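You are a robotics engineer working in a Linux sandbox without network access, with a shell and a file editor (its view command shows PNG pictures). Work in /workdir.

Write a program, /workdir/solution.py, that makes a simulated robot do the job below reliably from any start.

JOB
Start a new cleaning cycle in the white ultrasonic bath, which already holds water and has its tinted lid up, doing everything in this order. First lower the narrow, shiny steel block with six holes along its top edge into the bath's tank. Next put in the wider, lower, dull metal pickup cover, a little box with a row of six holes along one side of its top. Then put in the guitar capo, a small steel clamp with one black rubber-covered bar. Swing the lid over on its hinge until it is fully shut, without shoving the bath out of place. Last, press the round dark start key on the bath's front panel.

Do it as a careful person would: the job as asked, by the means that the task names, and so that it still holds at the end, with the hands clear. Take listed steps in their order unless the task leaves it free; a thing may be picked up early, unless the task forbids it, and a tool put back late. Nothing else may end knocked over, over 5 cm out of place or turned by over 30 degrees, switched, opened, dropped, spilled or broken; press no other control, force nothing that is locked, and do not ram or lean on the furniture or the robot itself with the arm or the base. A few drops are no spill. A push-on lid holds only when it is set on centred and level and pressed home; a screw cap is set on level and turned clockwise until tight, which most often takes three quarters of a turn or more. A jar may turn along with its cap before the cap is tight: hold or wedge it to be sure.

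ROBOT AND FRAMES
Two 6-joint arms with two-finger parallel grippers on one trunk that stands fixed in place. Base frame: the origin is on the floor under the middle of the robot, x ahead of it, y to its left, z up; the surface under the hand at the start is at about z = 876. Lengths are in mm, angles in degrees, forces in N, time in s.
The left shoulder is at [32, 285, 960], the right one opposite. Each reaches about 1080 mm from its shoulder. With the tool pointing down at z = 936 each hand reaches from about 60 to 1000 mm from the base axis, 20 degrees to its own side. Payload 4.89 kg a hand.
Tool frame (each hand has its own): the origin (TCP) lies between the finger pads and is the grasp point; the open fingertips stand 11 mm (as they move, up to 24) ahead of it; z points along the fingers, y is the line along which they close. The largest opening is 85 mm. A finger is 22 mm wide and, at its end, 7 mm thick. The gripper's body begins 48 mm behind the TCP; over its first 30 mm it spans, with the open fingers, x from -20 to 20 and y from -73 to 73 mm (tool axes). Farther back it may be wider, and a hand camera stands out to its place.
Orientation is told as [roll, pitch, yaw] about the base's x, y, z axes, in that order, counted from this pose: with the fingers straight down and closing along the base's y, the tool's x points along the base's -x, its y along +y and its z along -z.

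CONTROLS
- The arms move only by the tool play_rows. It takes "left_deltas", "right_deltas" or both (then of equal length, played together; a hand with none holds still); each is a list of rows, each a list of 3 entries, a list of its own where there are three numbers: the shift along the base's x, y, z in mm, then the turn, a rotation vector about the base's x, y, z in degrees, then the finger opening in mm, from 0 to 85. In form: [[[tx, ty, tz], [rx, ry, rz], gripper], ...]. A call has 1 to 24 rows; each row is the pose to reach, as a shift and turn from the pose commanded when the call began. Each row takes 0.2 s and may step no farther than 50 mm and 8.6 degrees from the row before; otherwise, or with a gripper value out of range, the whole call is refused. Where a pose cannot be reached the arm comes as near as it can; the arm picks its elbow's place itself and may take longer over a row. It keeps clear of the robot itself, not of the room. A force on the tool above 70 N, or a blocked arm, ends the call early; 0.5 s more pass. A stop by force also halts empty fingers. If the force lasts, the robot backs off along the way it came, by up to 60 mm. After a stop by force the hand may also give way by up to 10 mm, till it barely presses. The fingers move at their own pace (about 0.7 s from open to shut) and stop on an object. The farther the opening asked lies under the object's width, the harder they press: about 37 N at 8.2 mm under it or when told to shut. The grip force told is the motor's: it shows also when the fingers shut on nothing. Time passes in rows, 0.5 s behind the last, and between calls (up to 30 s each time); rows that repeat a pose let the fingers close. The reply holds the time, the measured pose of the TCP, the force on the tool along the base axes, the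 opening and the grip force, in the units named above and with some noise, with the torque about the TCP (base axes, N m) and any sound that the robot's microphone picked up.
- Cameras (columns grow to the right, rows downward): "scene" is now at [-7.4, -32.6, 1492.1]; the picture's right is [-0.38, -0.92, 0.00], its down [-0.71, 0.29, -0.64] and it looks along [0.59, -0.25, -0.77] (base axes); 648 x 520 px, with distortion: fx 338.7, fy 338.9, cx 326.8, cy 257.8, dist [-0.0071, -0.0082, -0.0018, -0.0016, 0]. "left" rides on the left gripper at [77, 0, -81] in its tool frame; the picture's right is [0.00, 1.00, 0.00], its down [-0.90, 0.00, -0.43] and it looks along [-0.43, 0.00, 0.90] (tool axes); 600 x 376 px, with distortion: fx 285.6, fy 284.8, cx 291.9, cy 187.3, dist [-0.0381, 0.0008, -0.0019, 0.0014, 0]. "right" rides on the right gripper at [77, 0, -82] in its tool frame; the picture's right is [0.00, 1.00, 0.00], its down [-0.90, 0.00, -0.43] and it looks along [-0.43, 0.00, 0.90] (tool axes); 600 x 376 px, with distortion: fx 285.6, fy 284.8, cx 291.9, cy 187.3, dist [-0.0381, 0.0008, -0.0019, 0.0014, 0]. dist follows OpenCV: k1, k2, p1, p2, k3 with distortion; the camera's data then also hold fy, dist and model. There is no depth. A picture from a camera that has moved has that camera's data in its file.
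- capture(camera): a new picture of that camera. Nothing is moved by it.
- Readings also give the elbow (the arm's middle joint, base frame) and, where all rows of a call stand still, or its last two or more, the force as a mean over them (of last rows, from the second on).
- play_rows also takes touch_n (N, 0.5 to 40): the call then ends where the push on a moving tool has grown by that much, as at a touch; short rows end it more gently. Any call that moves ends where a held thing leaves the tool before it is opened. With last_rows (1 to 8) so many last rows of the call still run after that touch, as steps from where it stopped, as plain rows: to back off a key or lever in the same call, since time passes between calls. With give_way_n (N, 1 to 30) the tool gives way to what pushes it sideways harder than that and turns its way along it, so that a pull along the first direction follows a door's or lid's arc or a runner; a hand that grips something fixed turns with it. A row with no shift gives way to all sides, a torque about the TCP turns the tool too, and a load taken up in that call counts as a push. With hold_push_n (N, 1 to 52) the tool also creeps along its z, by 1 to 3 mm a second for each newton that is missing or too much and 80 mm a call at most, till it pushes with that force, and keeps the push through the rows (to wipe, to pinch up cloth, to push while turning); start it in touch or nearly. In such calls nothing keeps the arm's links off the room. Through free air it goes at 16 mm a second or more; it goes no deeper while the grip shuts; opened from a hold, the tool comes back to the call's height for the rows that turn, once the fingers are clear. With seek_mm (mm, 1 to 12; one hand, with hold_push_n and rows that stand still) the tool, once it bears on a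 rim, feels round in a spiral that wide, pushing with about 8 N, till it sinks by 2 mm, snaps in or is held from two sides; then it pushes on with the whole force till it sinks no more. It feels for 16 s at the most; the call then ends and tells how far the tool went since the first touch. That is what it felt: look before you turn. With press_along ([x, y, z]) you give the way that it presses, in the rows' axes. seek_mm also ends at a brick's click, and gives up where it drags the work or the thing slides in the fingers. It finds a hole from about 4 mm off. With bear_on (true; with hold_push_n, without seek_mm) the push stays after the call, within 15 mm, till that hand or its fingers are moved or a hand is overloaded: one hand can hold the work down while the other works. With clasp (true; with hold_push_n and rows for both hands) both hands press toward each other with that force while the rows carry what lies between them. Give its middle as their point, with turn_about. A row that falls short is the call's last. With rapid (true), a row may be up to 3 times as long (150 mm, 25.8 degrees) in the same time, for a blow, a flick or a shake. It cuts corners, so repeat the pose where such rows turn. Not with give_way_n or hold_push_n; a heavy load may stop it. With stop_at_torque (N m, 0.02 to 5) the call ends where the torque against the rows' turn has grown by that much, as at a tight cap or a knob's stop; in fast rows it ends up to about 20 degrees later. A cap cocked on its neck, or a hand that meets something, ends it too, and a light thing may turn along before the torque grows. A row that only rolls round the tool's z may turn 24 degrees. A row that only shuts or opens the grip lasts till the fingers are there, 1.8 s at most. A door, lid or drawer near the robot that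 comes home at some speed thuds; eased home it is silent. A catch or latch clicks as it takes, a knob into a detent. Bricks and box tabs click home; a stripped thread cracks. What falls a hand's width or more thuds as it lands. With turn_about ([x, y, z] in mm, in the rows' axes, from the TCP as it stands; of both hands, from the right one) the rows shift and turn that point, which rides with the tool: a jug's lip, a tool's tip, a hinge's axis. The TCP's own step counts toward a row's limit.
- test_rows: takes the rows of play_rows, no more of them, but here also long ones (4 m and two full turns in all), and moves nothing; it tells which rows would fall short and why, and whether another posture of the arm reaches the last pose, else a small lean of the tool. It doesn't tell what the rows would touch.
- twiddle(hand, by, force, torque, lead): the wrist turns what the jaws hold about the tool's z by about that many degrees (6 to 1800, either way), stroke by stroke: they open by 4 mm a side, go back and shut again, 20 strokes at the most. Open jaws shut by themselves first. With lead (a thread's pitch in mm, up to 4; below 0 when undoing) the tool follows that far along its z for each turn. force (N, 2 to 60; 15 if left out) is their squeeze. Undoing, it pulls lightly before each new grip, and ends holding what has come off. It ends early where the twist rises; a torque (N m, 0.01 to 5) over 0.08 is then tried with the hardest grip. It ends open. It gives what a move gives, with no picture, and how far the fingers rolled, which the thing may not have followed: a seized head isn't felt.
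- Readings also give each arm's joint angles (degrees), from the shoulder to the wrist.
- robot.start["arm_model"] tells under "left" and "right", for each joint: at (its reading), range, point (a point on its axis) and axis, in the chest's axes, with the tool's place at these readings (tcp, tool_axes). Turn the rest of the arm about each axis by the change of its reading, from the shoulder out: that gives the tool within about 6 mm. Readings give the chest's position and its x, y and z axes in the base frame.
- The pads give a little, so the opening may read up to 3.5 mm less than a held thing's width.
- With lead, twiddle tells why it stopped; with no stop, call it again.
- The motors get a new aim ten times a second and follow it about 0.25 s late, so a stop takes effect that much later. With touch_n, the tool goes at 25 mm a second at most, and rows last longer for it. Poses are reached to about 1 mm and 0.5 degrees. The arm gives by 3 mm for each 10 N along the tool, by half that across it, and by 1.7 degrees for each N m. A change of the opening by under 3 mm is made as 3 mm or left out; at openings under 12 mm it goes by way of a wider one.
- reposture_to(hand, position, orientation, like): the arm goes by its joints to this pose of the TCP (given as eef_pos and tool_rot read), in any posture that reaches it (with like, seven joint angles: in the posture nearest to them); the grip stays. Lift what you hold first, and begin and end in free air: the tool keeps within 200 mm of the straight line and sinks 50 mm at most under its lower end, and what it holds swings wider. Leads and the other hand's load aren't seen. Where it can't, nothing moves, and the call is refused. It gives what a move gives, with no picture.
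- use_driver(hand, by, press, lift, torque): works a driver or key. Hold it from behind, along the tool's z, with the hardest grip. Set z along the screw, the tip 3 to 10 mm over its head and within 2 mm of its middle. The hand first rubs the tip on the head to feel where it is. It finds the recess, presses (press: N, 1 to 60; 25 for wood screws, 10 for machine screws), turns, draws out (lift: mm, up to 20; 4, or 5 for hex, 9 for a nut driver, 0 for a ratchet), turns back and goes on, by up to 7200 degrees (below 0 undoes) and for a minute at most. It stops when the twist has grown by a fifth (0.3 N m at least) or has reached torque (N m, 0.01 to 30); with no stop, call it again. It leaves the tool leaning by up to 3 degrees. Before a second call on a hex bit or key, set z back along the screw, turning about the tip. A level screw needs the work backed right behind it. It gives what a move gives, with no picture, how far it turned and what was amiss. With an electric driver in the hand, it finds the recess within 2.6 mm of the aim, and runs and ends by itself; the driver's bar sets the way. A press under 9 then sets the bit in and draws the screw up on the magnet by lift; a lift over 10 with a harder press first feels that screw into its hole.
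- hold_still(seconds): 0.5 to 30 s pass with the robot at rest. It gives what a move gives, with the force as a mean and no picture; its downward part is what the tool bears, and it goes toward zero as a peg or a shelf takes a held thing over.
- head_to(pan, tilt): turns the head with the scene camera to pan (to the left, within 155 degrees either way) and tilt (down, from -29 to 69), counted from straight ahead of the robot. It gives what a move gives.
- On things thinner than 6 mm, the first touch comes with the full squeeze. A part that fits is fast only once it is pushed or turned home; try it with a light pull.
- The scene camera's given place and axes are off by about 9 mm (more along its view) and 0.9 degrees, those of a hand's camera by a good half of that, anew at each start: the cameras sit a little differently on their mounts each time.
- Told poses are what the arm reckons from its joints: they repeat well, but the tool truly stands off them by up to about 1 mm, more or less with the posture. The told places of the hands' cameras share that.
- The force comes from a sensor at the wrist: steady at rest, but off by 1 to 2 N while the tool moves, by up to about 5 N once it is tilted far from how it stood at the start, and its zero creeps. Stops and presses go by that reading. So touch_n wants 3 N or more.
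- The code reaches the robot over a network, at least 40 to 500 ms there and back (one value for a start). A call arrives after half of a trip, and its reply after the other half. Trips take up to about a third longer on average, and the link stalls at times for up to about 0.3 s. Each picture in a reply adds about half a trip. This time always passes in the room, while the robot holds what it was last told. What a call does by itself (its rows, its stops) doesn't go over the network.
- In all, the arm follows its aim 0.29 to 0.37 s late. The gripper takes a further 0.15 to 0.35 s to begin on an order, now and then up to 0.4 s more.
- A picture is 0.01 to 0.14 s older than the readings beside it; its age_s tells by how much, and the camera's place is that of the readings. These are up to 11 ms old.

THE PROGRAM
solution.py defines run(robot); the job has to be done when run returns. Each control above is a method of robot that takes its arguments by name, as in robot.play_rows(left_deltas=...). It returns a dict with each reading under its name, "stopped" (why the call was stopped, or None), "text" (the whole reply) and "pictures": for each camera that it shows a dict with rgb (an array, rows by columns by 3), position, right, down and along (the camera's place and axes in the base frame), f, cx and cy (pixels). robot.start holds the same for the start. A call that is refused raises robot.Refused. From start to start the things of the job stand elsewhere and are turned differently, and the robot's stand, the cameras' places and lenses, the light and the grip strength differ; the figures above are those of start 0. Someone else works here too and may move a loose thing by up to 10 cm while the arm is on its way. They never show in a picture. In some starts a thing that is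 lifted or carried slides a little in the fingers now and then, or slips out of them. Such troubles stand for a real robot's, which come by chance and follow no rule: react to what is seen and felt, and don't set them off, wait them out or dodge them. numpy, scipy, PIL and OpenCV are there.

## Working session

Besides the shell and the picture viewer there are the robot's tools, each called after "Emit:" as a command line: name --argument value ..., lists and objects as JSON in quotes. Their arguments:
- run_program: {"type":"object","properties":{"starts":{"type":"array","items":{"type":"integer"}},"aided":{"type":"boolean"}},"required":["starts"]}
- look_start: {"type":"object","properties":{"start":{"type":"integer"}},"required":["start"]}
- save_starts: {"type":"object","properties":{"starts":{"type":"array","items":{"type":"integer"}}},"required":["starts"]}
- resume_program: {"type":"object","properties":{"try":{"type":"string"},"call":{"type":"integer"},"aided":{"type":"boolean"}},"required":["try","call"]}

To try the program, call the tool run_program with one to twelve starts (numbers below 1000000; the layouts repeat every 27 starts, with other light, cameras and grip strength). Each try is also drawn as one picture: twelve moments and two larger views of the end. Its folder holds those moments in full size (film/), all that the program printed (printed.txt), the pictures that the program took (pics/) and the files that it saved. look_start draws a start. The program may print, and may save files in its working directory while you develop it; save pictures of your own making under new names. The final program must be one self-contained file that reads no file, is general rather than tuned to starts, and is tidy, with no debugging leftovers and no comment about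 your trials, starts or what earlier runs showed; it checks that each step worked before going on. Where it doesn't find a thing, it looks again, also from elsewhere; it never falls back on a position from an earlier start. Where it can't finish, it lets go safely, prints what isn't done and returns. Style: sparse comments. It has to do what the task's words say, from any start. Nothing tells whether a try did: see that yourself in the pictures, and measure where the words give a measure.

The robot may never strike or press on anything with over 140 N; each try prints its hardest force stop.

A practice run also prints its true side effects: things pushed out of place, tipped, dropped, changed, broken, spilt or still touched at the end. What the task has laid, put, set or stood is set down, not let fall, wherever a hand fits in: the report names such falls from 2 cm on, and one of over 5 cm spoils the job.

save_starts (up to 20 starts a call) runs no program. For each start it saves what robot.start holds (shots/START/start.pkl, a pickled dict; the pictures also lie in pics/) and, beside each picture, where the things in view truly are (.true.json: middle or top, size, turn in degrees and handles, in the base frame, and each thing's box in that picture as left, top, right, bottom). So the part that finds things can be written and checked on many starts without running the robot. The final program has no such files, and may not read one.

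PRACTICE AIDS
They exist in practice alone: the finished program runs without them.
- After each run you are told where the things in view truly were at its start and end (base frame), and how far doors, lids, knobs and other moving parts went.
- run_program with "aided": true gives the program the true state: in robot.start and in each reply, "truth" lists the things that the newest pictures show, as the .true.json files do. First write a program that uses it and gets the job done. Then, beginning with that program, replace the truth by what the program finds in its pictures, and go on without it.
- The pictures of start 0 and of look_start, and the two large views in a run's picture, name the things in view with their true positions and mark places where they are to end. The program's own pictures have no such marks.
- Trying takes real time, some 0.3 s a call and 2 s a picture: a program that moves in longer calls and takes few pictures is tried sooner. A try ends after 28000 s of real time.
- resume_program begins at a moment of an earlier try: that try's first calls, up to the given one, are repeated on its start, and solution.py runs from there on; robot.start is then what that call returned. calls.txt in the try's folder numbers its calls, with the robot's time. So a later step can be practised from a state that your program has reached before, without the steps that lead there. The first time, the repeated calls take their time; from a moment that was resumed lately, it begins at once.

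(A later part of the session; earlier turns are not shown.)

```bash
cd /workdir; ls; ls runs | tail -30; wc -l src/*; cat mk.sh; cat src/a_head.py
```

```text
dev
mk.sh
pics
runs
shots
solution.py
src
start0
v
003_start1
004_start1
005_start0
006_start11
006_start19
006_start2
006_start22
006_start3
006_start7
007_start22
007_start3
008_start108
008_start111
009_start112
009_start113
009_start114
009_start115
009_start116
009_start117
009_start118
009_start119
009_start120
009_start121
009_start122
009_start123
010_start119
011_start108
012_start108
013_start108
014_start108
  114 src/a_head.py
  374 src/b_vision.py
  144 src/c_hand.py
  370 src/d_job.py
   69 src/z_dev.py
 1071 total
#!/bin/bash
cd /workdir
cat src/a_head.py src/b_vision.py src/c_hand.py src/d_job.py > dev/core.py
if [ "$1" = final ]; then cp dev/core.py solution.py; else cat dev/core.py src/z_dev.py > solution.py; fi
python -c "import ast;ast.parse(open('solution.py').read())" && wc -l solution.py
"""Loads the ultrasonic bath with the block, the pickup cover and the capo, shuts its lid and presses start.

Lengths are in mm and angles in degrees. A hand pose is (x, y, z, yaw, lean, roll); with lean the fingers
point ahead. The bath's frame stands on the bench under its middle, x toward its back and y to the left.
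"""
import functools
import itertools
from dataclasses import dataclass, replace

import cv2
import numpy as np
from scipy import ndimage
from scipy.optimize import least_squares, minimize
from scipy.spatial import cKDTree
from scipy.spatial.transform import Rotation

BLOCK, COVER, CAPO = "steel block", "pickup cover", "capo"
SIZES = {BLOCK: (70, 14, 36), COVER: (70, 38, 18), CAPO: (74, 39, 10)}
HOLE_PITCH, COVER_HOLES_Y = 10.5, 9.3
CAPO_STEEL = [([(-35, -17.5), (9.5, -18.4)], 2.8), ([(-22, -14), (-22.5, -25)], 3.2), ([(-24.5, -27.7), (-21, -27.7)], 6),
              ([(-31, -17), (-30.3, -8), (-28.5, 0), (-25.5, 7), (-21.5, 12.5), (-16, 16), (-11, 17), (-9, 16.7)], 2.8),
              ([(-29, 9.5), (-25.5, 7), (-18, 0.3), (-10, -4.5), (0, -8), (8, -9), (14, -8.8)], 2.8)]
CAPO_RUBBER = [([(-5, 14.4), (14, 2), (32.8, -13.7)], 7.3)]
CAPO_LINES_Z = 7.0

KEY = np.array([-70.0, -50.0, 25.7])
DISPLAY = np.array([-67.5, 30.0, 25.0])
HINGE = np.array([68.0, 0.0, 108.0])
TANK_FLOOR, TANK_RIM = 49.0, 105.0

NOMINAL_BENCH = 876.0
CAMERA_IN_TOOL = np.array([77.0, 0.0, -81.0])
UP = np.array([0.0, 0.0, 1.0])


class Trouble(Exception):
    pass


# Geometry

def turn(vector):
    return Rotation.from_rotvec(np.radians(vector)).as_matrix()


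def about_z(angle):
    return turn([0, 0, angle])


def heading(vector):
    return float(np.degrees(np.arctan2(vector[1], vector[0])))


def wrap(angle, period=360):
    return (angle + period / 2) % period - period / 2


def attitude(yaw, lean, roll=0.0):
    return Rotation.from_euler("xyz", [roll, -lean, yaw], degrees=True).as_matrix() @ np.diag([-1.0, 1.0, -1.0])


def pose(point, yaw=0.0, lean=0.0):
    return np.array([*point, yaw, lean, 0.0], float)


def shifted(start, shift):
    return np.r_[start[:3] + shift, start[3:]]


def at_height(start, z):
    return np.r_[start[:2], z, start[3:]]


def tip_length(opening):
    return 23.7 - 57 * (1 - np.sqrt(1 - ((opening / 2 - 6) / 57) ** 2))


def heel(opening, lean):
    """From the TCP to the lowest edge of the fingertips, at zero yaw."""
    return attitude(0, lean) @ [11, 0, tip_length(opening)]


def level_grid(centre, half, step):
    ticks = np.arange(-half, half + step / 2, step)
    x, y = np.meshgrid(ticks, ticks)
    return np.stack([x, y, 0 * x], -1) + centre


def lying(yaw, flipped=False):
    return about_z(yaw) @ turn([180 * flipped, 0, 0])


@dataclass
class Part:
    name: str
    foot: np.ndarray
    yaw: float
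    size: tuple
    flipped: bool = False


@dataclass
class Bath:
    foot: np.ndarray
    yaw: float

    def point(self, local):
        return self.foot + about_z(self.yaw) @ local

    def local(self, point):
        return (point[:3] - self.foot) @ about_z(self.yaw)

    def pose(self, local, lean, yaw=0.0):
        return pose(self.point(local), self.yaw + yaw, lean)
```

```bash
cd /workdir; cat src/b_vision.py
```

```text
# Pictures

def blur(image, sigma):
    return cv2.GaussianBlur(image, (0, 0), sigma)


def band(image, fine, coarse):
    return blur(image, fine) - blur(image, coarse)


def sample(image, uv):
    flat = np.asarray(uv, np.float32).reshape(-1, uv.shape[-2], 2)
    return cv2.remap(image, flat, None, cv2.INTER_LINEAR).reshape(uv.shape[:-1] + image.shape[2:])


def shrunk(mask, size):
    return cv2.erode(mask.astype(np.uint8), np.ones((size, size)), borderValue=0)


def peak_offset(before, peak, after):
    return (after - before) / (4 * peak - 2 * before - 2 * after + 1e-9)


def climb(score, start, steps):
    options = dict(initial_simplex=np.vstack([start, start + np.diag(steps)]), xatol=0.05, fatol=1e-3, maxfev=400)
    best = minimize(lambda values: -score(values), start, method="Nelder-Mead", options=options)
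    return best.x, -best.fun


class View:
    """A hand camera's picture; mount is the camera's correction (shift, turn) in its own axes."""

    def __init__(self, picture, mount, opening):
        self.rgb = picture["rgb"].astype(np.float32)
        self.log, self.blue = np.log(self.rgb.mean(2) + 12), np.log(self.rgb[..., 2] + 12)
        self.tones = blur(self.rgb, 0.6) / np.percentile(self.rgb, 90, axis=(0, 1)).astype(np.float32)
        self.K = np.array([[picture["f"], 0, picture["cx"]], [0, picture["fy"], picture["cy"]], [0, 0, 1]])
        self.dist = np.array(picture["dist"], float)
        u, _, vt = np.linalg.svd(np.array([picture[key] for key in ("right", "down", "along")], float).T)
        self.told = np.array(picture["position"], float), u @ vt
        self.correct(mount)
        rows, columns = np.indices(self.log.shape)
        side = np.abs(columns - picture["cx"])
        fingers = (rows > 218) & (side > 1.1 * opening - 22) & (side < 1.3 * opening + 55 + 1.5 * (rows - 218))
        self.clear = (~fingers).astype(np.float32)

    def correct(self, mount):
        position, axes = self.told
        self.position, self.axes = position + axes @ mount[:3], axes @ turn(mount[3:])

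    def project(self, points):
        local = (points - self.position) @ self.axes
        depth = np.maximum(local[..., 2], 1e-3)
        x, y = local[..., 0] / depth, local[..., 1] / depth
        r2 = np.minimum(x * x + y * y, 4)
        k1, k2, p1, p2, k3 = self.dist
        radial = 1 + r2 * (k1 + r2 * (k2 + r2 * k3))
        u = x * radial + 2 * p1 * x * y + p2 * (r2 + 2 * x * x)
        v = y * radial + p1 * (r2 + 2 * y * y) + 2 * p2 * x * y
        return np.stack([u, v], -1) * self.K.diagonal()[:2] + self.K[:2, 2]

    def bearings(self, uv):
        flat = cv2.undistortPoints(np.asarray(uv, float).reshape(-1, 1, 2), self.K, self.dist)[:, 0]
        return np.c_[flat, np.ones(len(flat))]

    def on_level(self, uv, z):
        rays = self.bearings(uv) @ self.axes.T
        return self.position + rays * ((z - self.position[2]) / np.minimum(rays[:, 2], -1e-3))[:, None]

    def shows(self, uv):
        return sample(self.clear, uv) > 0.99


def match_on_bench(a, b, grid, reach):
    maps = []
    for view in (a, b):
        uv = view.project(grid)
        valid = view.shows(uv) & (np.linalg.norm(grid - view.position, axis=2) < 480)
        maps.append((band(sample(view.log, uv), 1.2, 6), valid))
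    (first, first_valid), (second, second_valid) = maps
    inner = shrunk(first_valid & second_valid, 41 + 2 * reach)
    corners = cv2.goodFeaturesToTrack(first, 120, 1e-4, 14, mask=inner, blockSize=15)
    pairs, wide = [], 18 + reach
    for u, v in [] if corners is None else corners[:, 0].astype(int):
        score = cv2.matchTemplate(second[v - wide:v + wide + 1, u - wide:u + wide + 1],
                                  first[v - 18:v + 19, u - 18:u + 19], cv2.TM_CCOEFF_NORMED)
        row, column = np.unravel_index(score.argmax(), score.shape)
        if score.max() < 0.6 or min(row, column) == 0 or max(row, column) == 2 * reach:
            continue
        local = score[row - 1:row + 2, column - 1:column + 2].astype(float)
        slope = np.array([local[1, 2] - local[1, 0], local[2, 1] - local[0, 1]]) / 2
        mixed = (local[2, 2] + local[0, 0] - local[0, 2] - local[2, 0]) / 4
        bend = -np.array([[np.diff(local[1], 2)[0], mixed], [mixed, np.diff(local[:, 1], 2)[0]]])
        if np.linalg.eigvalsh(bend)[0] > 0.012:
            shift = np.array([column, row]) - reach + np.linalg.solve(bend, slope)
            pairs.append([a.project(grid[v, u]), b.project(grid[v, u] + [*shift, 0])])
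    pairs = np.array(pairs)
    return (a, b, a.bearings(pairs[:, 0]), b.bearings(pairs[:, 1])) if len(pairs) else None


def calibrate(views, centre):
    """The camera's mounting error and the bench's height, from marks on the bench seen in several pictures."""
    def misses(values):
        for view in views:
            view.correct(values[:6])
        errors = [(values - start) / [12, 12, 12, 1.5, 1.5, 1.5, 12]]
        for a, b, first, second in matches:
            rays = [first @ a.axes.T, second @ b.axes.T]
            rays = [ray[:, :2] / ray[:, 2:] for ray in rays]
            hits = [view.position[:2] + ray * (values[6] - view.position[2]) for view, ray in zip((a, b), rays)]
            gap, parallax = hits[0] - hits[1], rays[0] - rays[1]
            parallax /= np.linalg.norm(parallax, axis=1)[:, None]
            errors += [gap[:, 0] * parallax[:, 1] - gap[:, 1] * parallax[:, 0], 0.7 * (gap * parallax).sum(1)]
        return np.concatenate(errors)

    values = start = np.r_[np.zeros(6), centre[2]]
    for reach, scales in ((24, (4, 1.5, 0.6)), (5, (0.35,))):
        grid = level_grid([*centre[:2], values[6]], 330, 1.0)
        matches = [match for a, b in itertools.combinations(views, 2) if (match := match_on_bench(a, b, grid, reach))]
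        if sum(len(match[2]) for match in matches) < 40:
            return None
        for scale in scales:
            values = least_squares(misses, values, loss="cauchy", f_scale=scale, x_scale=[5, 5, 5, 1, 1, 1, 5]).x
        errors = misses(values)
    return (values[:6], values[6]) if np.median(np.abs(errors)) < 0.6 else None


def surface_points(views, bench):
    """Points on whatever stands on the bench, by sweeping level planes through pictures from nearby places."""
    def mean(image):
        return cv2.blur(image, (7, 7))

    def spread(image):
        return np.sqrt(np.maximum(mean(image ** 2), 0))

    details = [band(view.log, 0.7, 3) for view in views]
    pixels = np.stack(np.indices(details[0].shape)[::-1], -1)[::4, ::4] + 1.5
    points, step = [], 4e-5
    for view, detail in zip(views, details):
        rays = (view.bearings(pixels) @ view.axes.T).reshape(*pixels.shape[:2], 3)
        rays /= -np.minimum(rays[..., 2:], -0.1)
        nearness = np.arange(1 / 1300, 1 / max(130, view.position[2] - bench - 200), step)
        own_spread, scores = spread(detail), []
        for level in nearness:
            score = view.clear
            for other, other_detail in zip(views, details):
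                if other is not view:
                    uv = cv2.resize(other.project(view.position + rays / level).astype(np.float32), detail.shape[::-1])
                    warped = sample(other_detail, uv)
                    agreement = mean(detail * warped) / (own_spread * spread(warped) + 2e-5)
                    score = np.minimum(score, agreement * sample(other.clear, uv))
            scores.append(score[2::4, 2::4].copy())
        scores = np.array(scores)
        best = scores[1:-1].argmax(0) + 1
        before, peak, after = (np.take_along_axis(scores, best[None] + i, 0)[0] for i in (-1, 0, 1))
        rival = np.where(np.abs(np.arange(len(scores))[:, None, None] - best) > 4, scores, 0).max(0)
        sure = (peak > np.max([rival + 0.15, before, after], axis=0)) & (peak > 0.7) & (np.minimum(before, after) > 0.3)
        level = nearness[best] + step * peak_offset(before, peak, after)
        points.append(view.position + rays[sure] / level[sure, None])
    points = np.vstack(points)
    squat = points * [1, 1, 0.6]
    return points[cKDTree(squat).query_ball_point(squat, 7, return_length=True) >= 7]


def edge(a, b, lighter, count=14):
    """Points along an edge, each with the edge's direction and the way to its lighter side."""
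    a, b = np.array(a, float), np.array(b, float)
    along = (b - a) / np.linalg.norm(b - a)
    return np.array([[point, along, lighter] for point in np.linspace(a, b, count)])


def contrast(view, edges, origin, axes, reach=1.2):
    """The step in each colour across the edges, and which of their points the picture shows."""
    points, along, lighter = np.moveaxis(edges @ axes.T, 1, 0)
    uv, ahead, aside = view.project(np.stack([points, points + along, points + lighter]) + origin)
    normal = (ahead - uv) @ [[0, 1], [-1, 0]]
    normal *= (reach * np.sign((normal * (aside - uv)).sum(1)) / (np.linalg.norm(normal, axis=1) + 1e-9))[:, None]
    shown = view.shows(uv + normal) & view.shows(uv - normal)
    return (sample(view.tones, uv + normal) - sample(view.tones, uv - normal)) * shown[:, None], shown


# The block and the cover

def dark_spots(view, origin, axes, half):
    step, sigma = 0.7, 1.8
    grid = level_grid(np.zeros(3), half, step) @ axes.T + origin
    uv = view.project(grid)
    smooth = blur(sample(view.log, uv), sigma)
    xx, yy, xy = (cv2.Sobel(smooth, -1, *order) / 4 for order in ((2, 0), (0, 2), (1, 1)))
    pit = ((xx + yy) / 2 - np.hypot((xx - yy) / 2, xy)) * sigma ** 2 * shrunk(view.shows(uv), 7)
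    rows, columns = np.nonzero((pit == cv2.dilate(pit, np.ones((7, 7)))) & (pit > 0.03))
    shift = [peak_offset(pit[rows - j, columns - i], pit[rows, columns], pit[rows + j, columns + i])
             for i, j in ((1, 0), (0, 1))]
    return grid[rows, columns] + step * np.transpose(shift) @ axes[:, :2].T, pit[rows, columns]


def hole_rows(view, origin, axes, half):
    """Rows of just six evenly spaced holes, as they appear on a plane near them."""
    spots, shade = dark_spots(view, origin, axes, half)
    if len(spots) < 6:
        return []
    tree, rows = cKDTree(spots), []
    pairs = tree.query_pairs(6.4 * HOLE_PITCH, output_type="ndarray")
    pairs = pairs[np.linalg.norm(spots[pairs[:, 0]] - spots[pairs[:, 1]], axis=1) > 4 * HOLE_PITCH]
    first, last = spots[pairs[:, :1]], spots[pairs[:, 1:]]
    gaps, index = tree.query(first + (last - first) * (np.arange(-1, 7) / 5)[:, None])
    even = gaps[:, 1:7].max(1) < 0.8
    for gap, row in zip(gaps[even], index[even]):
        level = np.median(shade[row[1:7]])
        longer = any(gap[end] < 1.5 and shade[row[end]] > 0.5 * level for end in (0, 7))
        if level > 0.085 and shade[row[1:7]].min() > 0.35 * level and not longer:
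            rows.append(spots[row[1:7]])
    return rows


@functools.cache
def rectangle(length, width):
    x, y = length / 2, width / 2
    return np.vstack([edge((3 - x, s * y, 0), (x - 3, s * y, 0), (0, s, 0)) for s in (1, -1)]
                     + [edge((s * x, 3 - y, 0), (s * x, y - 3, 0), (s, 0, 0)) for s in (1, -1)])


def outline_match(views, top, yaw, size):
    steps = np.array([contrast(view, rectangle(*size[:2]), top, about_z(yaw))[0] for view in views])
    sides = np.linalg.norm(steps.reshape(len(views), 4, -1, 3).mean(2), axis=2)
    return float(np.tanh(sides / 0.25).mean())


def find_boxes(views, near, half):
    """The block and the cover where their holes face up; the holes' pitch gives their height."""
    rows, count = [], np.arange(6) - 2.5
    for view in views:
        for holes in hole_rows(view, near + 27 * UP, np.eye(3), half):
            pitch = count @ holes / (count @ count)
            rows.append((view.position + (holes.mean(0) - view.position) * HOLE_PITCH / np.linalg.norm(pitch), heading(pitch)))
    parts = []
    while rows:
        same = [np.linalg.norm(row[0] - rows[0][0]) < 12 for row in rows]
        middle = np.mean([row[0] for row in itertools.compress(rows, same)], axis=0)
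        yaw = rows[0][1] + np.mean([wrap(row[1] - rows[0][1], 180) for row in itertools.compress(rows, same)])
        rows = [row for row, used in zip(rows, same) if not used]
        options = []
        for name, facing, offset in ((BLOCK, yaw, 0), (COVER, yaw, COVER_HOLES_Y), (COVER, yaw + 180, COVER_HOLES_Y)):
            top = middle - about_z(facing) @ [0, offset, 0]
            part = Part(name, top - SIZES[name][2] * UP, wrap(facing), SIZES[name])
            options.append((outline_match(views, top, facing, part.size) - min(0.2, abs(part.foot[2] - near[2]) / 60), part))
        match, part = max(options, key=lambda option: option[0])
        if match > 0.25:
            parts.append(part)
    return parts


# The capo

def drawn(strokes, points):
    cover = np.zeros(points.shape[:-1])
    for line, width in strokes:
        for a, b in itertools.pairwise(np.array(line, float)):
            share = np.clip((points[..., :2] - a) @ (b - a) / np.sum((b - a) ** 2), 0, 1)
            gap = np.linalg.norm(points[..., :2] - a - share[..., None] * (b - a), axis=-1)
            cover = np.maximum(cover, np.clip(width / 2 - gap + 0.5, 0, 1))
    return cover.astype(np.float32)


def likeness(a, b):
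    a, b = a - a.mean(), b - b.mean()
    return float(a @ b / np.sqrt((a @ a) * (b @ b) + 1e-12))


def capo_guesses(view, centre, half):
    step = 1.25
    grid, window = level_grid(centre, half + 40, step), level_grid(np.zeros(3), 40, step)
    uv, room = view.project(grid), len(window) // 2
    ridges = np.tanh(band(sample(view.blue, uv), 0.8, 2.2) / 0.15) * shrunk(view.shows(uv), 7)
    energy = np.sqrt(cv2.blur(ridges ** 2, window.shape[:2]) + 0.01)[room:-room, room:-room]
    guesses = []
    for yaw, flipped in itertools.product(range(0, 360, 6), (False, True)):
        shape = band(drawn(CAPO_STEEL, window @ lying(yaw, flipped)), 0.9, 2.2)
        score = cv2.matchTemplate(ridges, shape / np.linalg.norm(shape), cv2.TM_CCORR) / energy
        row, column = np.unravel_index(score.argmax(), score.shape)
        guesses.append((score.max(), grid[row + room, column + room], yaw, flipped))
    return [guess[1:] for guess in sorted(guesses, key=lambda guess: -guess[0])[:5]]


@functools.cache
def capo_pattern():
    window = level_grid(np.zeros(3), 42, 1.0)
    steel, rubber = drawn(CAPO_STEEL, window), drawn(CAPO_RUBBER, window)
    return window, band(steel, 0.9, 2.8), (blur(steel, 2.5) > 0.04) & (blur(rubber, 1) < 0.2)


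def capo_match(views, centre, axes):
    """How well the capo's steel lines, which are bright in blue on any ground, show at this pose."""
    window, shape, near = capo_pattern()
    total = 0.0
    for view in views:
        uv = view.project(window @ axes.T + centre)
        used = near & view.shows(uv)
        if used.sum() > 0.5 * near.sum():
            seen = np.tanh(band(sample(view.blue, uv), 0.6, 2.8) / 0.25)
            total += likeness(seen[used], shape[used]) * np.sqrt(used.sum() / near.sum())
    return total / len(views)


def find_capo(views, near, half):
    best, found = 0.58, []
    for centre, yaw, flipped in capo_guesses(views[0], near + CAPO_LINES_Z * UP, half):
        values, match = climb(lambda v: capo_match(views, v[:3], lying(v[3], flipped)), np.r_[centre, yaw], [1.5, 1.5, 3, 3])
        if match > best:
            best, found = match, [Part(CAPO, values[:3] - CAPO_LINES_Z * UP, wrap(values[3]), SIZES[CAPO], flipped)]
    return found


def find_part(name, views, near, half):
    parts = [part for part in (find_capo if name == CAPO else find_boxes)(views, near, half) if part.name == name]
    return min(parts, key=lambda part: np.linalg.norm(part.foot - near), default=None)


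# The bath

@functools.cache
def bath_edges(lid_up):
    edges = [edge((-67.5, -85, 4), (-67.5, 85, 4), UP), edge((-67.5, 7, 33.5), (-67.5, 52, 33.5), UP, 8),
             edge((-67.5, 55.2, 18), (-67.5, 55.2, 32), (0, 1, 0), 6), edge((-67.5, 4.7, 18), (-67.5, 4.7, 32), (0, -1, 0), 6)]
    edges += [edge((-65, s * 95, 8), (-65, s * 95, 98), (0, -s, 0), 10) for s in (1, -1)]
    for angle in range(0, 360, 30):
        _, out, along = turn([angle, 0, 0]).T
        edges.append([[KEY + [1, 0, 0] + 8.8 * out, along, out]])
    if lid_up:
        edges += [edge((-54.5, -70, 102), (-54.5, 70, 102), (-1, 0, 0)), edge((52.3, -70, 102), (52.3, 70, 102), (1, 0, 0))]
        for s in (1, -1):
            edges += [edge((-50, s * 83, 102), (45, s * 83, 102), (0, s, 0)),
                      edge((-60, s * 94.5, 102), (60, s * 94.5, 102), (0, -s, 0)),
                      edge((67.5, s * 30, 102), (67.5, s * 85, 102), (-1, 0, 0), 7)]
    return np.vstack(edges)


def fit_bath(view, guess, lid_up, spread):
    """The bath near a guess, and how well its edges show."""
    def score(values, reach):
        steps, shown = contrast(view, edges, np.r_[values[:2], guess.foot[2]], about_z(values[2]), reach)
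        return np.tanh(steps[:, 2] / 0.4).sum() / max(shown.sum(), 0.5 * len(edges))

    edges, pivot = bath_edges(lid_up), guess.point(DISPLAY)
    starts = [np.r_[(pivot - about_z(guess.yaw + yaw) @ (DISPLAY + [x, y, 0]))[:2], guess.yaw + yaw]
              for x, y, yaw in itertools.product(*(np.arange(-s, s + 1, 4) for s in spread))]
    values = max(starts, key=lambda start: score(start, 3))
    for reach in (2.5, 1.2):
        values, match = climb(lambda v: score(v, reach), values, [2, 2, 1.5])
    return match, Bath(np.r_[values[:2], guess.foot[2]], values[2])


def find_bath(view, bench, lid_up, last=None):
    """The best fit among the last known place and those where cyan digits glow."""
    red, green, blue = np.moveaxis(view.rgb, 2, 0)
    glow = blur(np.clip(np.minimum(green, blue) - red - 10, 0, None) * (view.rgb.max(2) > 150), 4) * view.clear
    rows, columns = np.nonzero((glow == cv2.dilate(glow, np.ones((41, 41)))) & (glow > 2))
    fits = [fit_bath(view, last, lid_up, (8, 8, 4))] if last else []
    for i in np.argsort(-glow[rows, columns])[:3]:
        patches, _ = ndimage.label(glow > 0.3 * glow[rows[i], columns[i]])
        middle = ndimage.center_of_mass(patches == patches[rows[i], columns[i]])[::-1]
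        guess = Bath(view.on_level([middle], bench + DISPLAY[2])[0] - DISPLAY, 0.0)
        fits.append(fit_bath(view, guess, lid_up, (8, 12, 40)))
    return max(fits, key=lambda fit: fit[0], default=(0.0, None))


def lid_angle(view, bath, angles):
    rim = np.vstack([edge((-135, -85, 1), (-135, 85, 1), (-1, 0, 0), 28)]
                    + [edge((-130, s * 94, 1), (-30, s * 94, 1), (0, s, 0)) for s in (1, -1)])
    scores = [np.tanh(contrast(view, rim, bath.point(HINGE), about_z(bath.yaw) @ turn([0, angle, 0]), 1.5)[0][:, 0] / 0.2).mean()
              for angle in angles]
    return max(scores), angles[np.argmax(scores)]
```

```bash
cd /workdir; cat src/c_hand.py
```

```text
# Grasps

@dataclass
class Grip:
    """Where the pads take a part, in its own frame; bite is the height of their lowest edge over its foot."""
    point: tuple
    angle: float
    width: float
    bite: float
    play: float = 18.0
    creep: float = 6.0


def grips(part):
    """The first grip lies across the part, as the tank needs it; others only serve to move it."""
    if part.name == CAPO:
        return [Grip((-7, 0), 0, 39, 1.5), Grip((33, -13.9), -40, 7.3, 1.5, play=11, creep=0)]
    return [Grip((0, 0), 0, part.size[1], max(2.0, part.size[2] - 11))]


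def grasp_pose(part, grip, reverse, lean):
    axes = lying(part.yaw, part.flipped)
    yaw = wrap(heading(axes @ about_z(grip.angle)[:, 0]) + 180 * reverse)
    lowest = np.array([grip.creep * min(1, lean / 20) - 11, 0, grip.bite])
    return pose(part.foot + axes @ [*grip.point, 0] + about_z(yaw) @ (lowest - heel(grip.width, lean)), yaw, lean)


@functools.cache
def gripper_points(opening):
    gap, tip = opening / 2, tip_length(opening)
    boxes = [(-11, 11, gap, gap + 7.5, tip - 6.5, tip), (-11, 11, gap, gap + 13.5, -20, tip - 6.5),
             (-17, 17, gap, gap + 32, -45, -20), (-20, 20, 0, 72, -100, -45), (-40, 40, 0, 40, -190, -100),
             (20, 100, 0, 22, -118, -82), (-55, -20, 0, 14, -122, -82)]
    points = np.array([point for box in boxes for point in itertools.product(
        *(np.linspace(low, high, 2 + int((high - low) / 9)) for low, high in zip(box[::2], box[1::2])))])
    return np.vstack([points, points * [1, -1, 1]])


class Clutter:
    """Whatever stands about a part, taken as solid down to the ground."""

    def __init__(self, points, ground, part=None):
        points = points[points[:, 2] > ground + 8]
        if part:
            local = np.abs((points - part.foot) @ about_z(part.yaw)) - np.multiply(part.size, [0.5, 0.5, 1])
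            points = points[(local > [9, 17 if part.name == CAPO else 11, 14]).any(1)]
        self.tops, self.ground = points, ground
        columns = np.vstack([points - drop * UP for drop in range(0, 200, 7)])
        self.tree = cKDTree(columns[columns[:, 2] > ground])

    def room(self, target, opening):
        """The clearance of the whole gripper, and of its parts behind the pads."""
        points = gripper_points(opening)
        gaps = self.tree.query(points @ attitude(*target[3:]).T + target[:3], k=[4], distance_upper_bound=40)[0][:, 0]
        return min(gaps.min(), 40), min(gaps[points[:, 2] < -10].min(), 40)

    def tallest(self, near, radius):
        heights = np.sort(self.tops[np.linalg.norm(self.tops[:, :2] - near[:2], axis=1) < radius, 2])
        return heights[-20] if len(heights) >= 20 else self.ground


# Hands

class Hand:
    def __init__(self, robot, side):
        self.robot, self.side, self.sign = robot, side, 1 if side == "left" else -1
        self.reading, self.opening, self.mount, self.held = robot.start, 85.0, None, None

    def read(self, name):
        return np.array(self.reading[f"{self.side}_{name}"], float)

    @property
    def pose(self):
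        roll, pitch, yaw = self.read("tool_rot")
        return np.r_[self.read("eef_pos"), yaw, -pitch, roll]

    def rows(self, poses):
        here = self.pose
        turns = [Rotation.from_matrix(attitude(*p[3:]) @ attitude(*here[3:]).T).as_rotvec(degrees=True) for p in poses]
        return {f"{self.side}_deltas": [[(p[:3] - here[:3]).tolist(), rotation.tolist(), float(self.opening)]
                                        for p, rotation in zip(poses, turns)]}

    def path(self, targets, shift, rotation):
        path = []
        for start, end in itertools.pairwise([self.pose, *targets]):
            count = max(np.linalg.norm((end - start)[:3]) / shift, np.linalg.norm((end - start)[3:]) / rotation, 1)
            path += list(np.linspace(start, end, int(np.ceil(count)) + 1)[1:])
        return path

    def reaches(self, *targets):
        if max(abs(target[3]) for target in targets) > 165:
            return False
        return "fall short" not in self.robot.test_rows(**self.rows(self.path(targets, 600, 45)[:24]))["text"]

    def play(self, poses, **options):
        self.reading = self.robot.play_rows(**self.rows(poses), **options)
        return not self.reading["stopped"] and np.abs(self.pose - poses[-1]).max() < 5

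    def move(self, *targets, speed=170.0):
        path = self.path(targets, speed / 5, 7)
        for first in range(0, len(path), 22):
            if not self.play(path[first:first + 22]):
                raise Trouble(f"the {self.side} hand was held up: {self.reading['stopped'] or 'it fell short'}")

    def settle(self, target):
        for _ in range(2):
            if np.abs(self.pose - target).max() > 0.5:
                self.move(target, speed=40)

    def feel(self, *targets, speed=25.0, touch=4.0):
        """Moves gently, and tells whether something stopped it."""
        path = self.path(targets, speed / 5, 3)
        return not all(self.play(path[first:first + 22], touch_n=touch) for first in range(0, len(path), 22))

    def route(self, target):
        height = max(self.pose[2], target[2], NOMINAL_BENCH + 200)
        return at_height(self.pose, max(self.pose[2], NOMINAL_BENCH + 200)), at_height(target, height), target

    def grip(self, opening):
        self.opening = opening
        self.play([self.pose] * 3)

    def holds(self, width):
        return abs(self.read("grip_width") - width) < 3.5

    def look(self):
        picture = self.robot.capture(camera=self.side)["pictures"][self.side]
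        return View(picture, np.zeros(6) if self.mount is None else self.mount, self.read("grip_width"))

    def views_over(self, spot, height, offsets):
        """Pictures of a spot from above, from as upright a pose as the arm allows."""
        self.opening = 85.0
        for lean in (0, 12, 24, 36):
            camera = spot + height * np.array([-np.tan(np.radians(lean + 10)), 0, 1])
            stops = [pose(camera - attitude(0, lean) @ CAMERA_IN_TOOL + [*offset, 0], 0, lean) for offset in offsets]
            if self.reaches(*self.route(stops[0]), *stops[1:]):
                views = []
                for stop in stops:
                    self.move(*([stop] if views else self.route(stop)), stop)
                    views.append(self.look())
                return views
        return []
```

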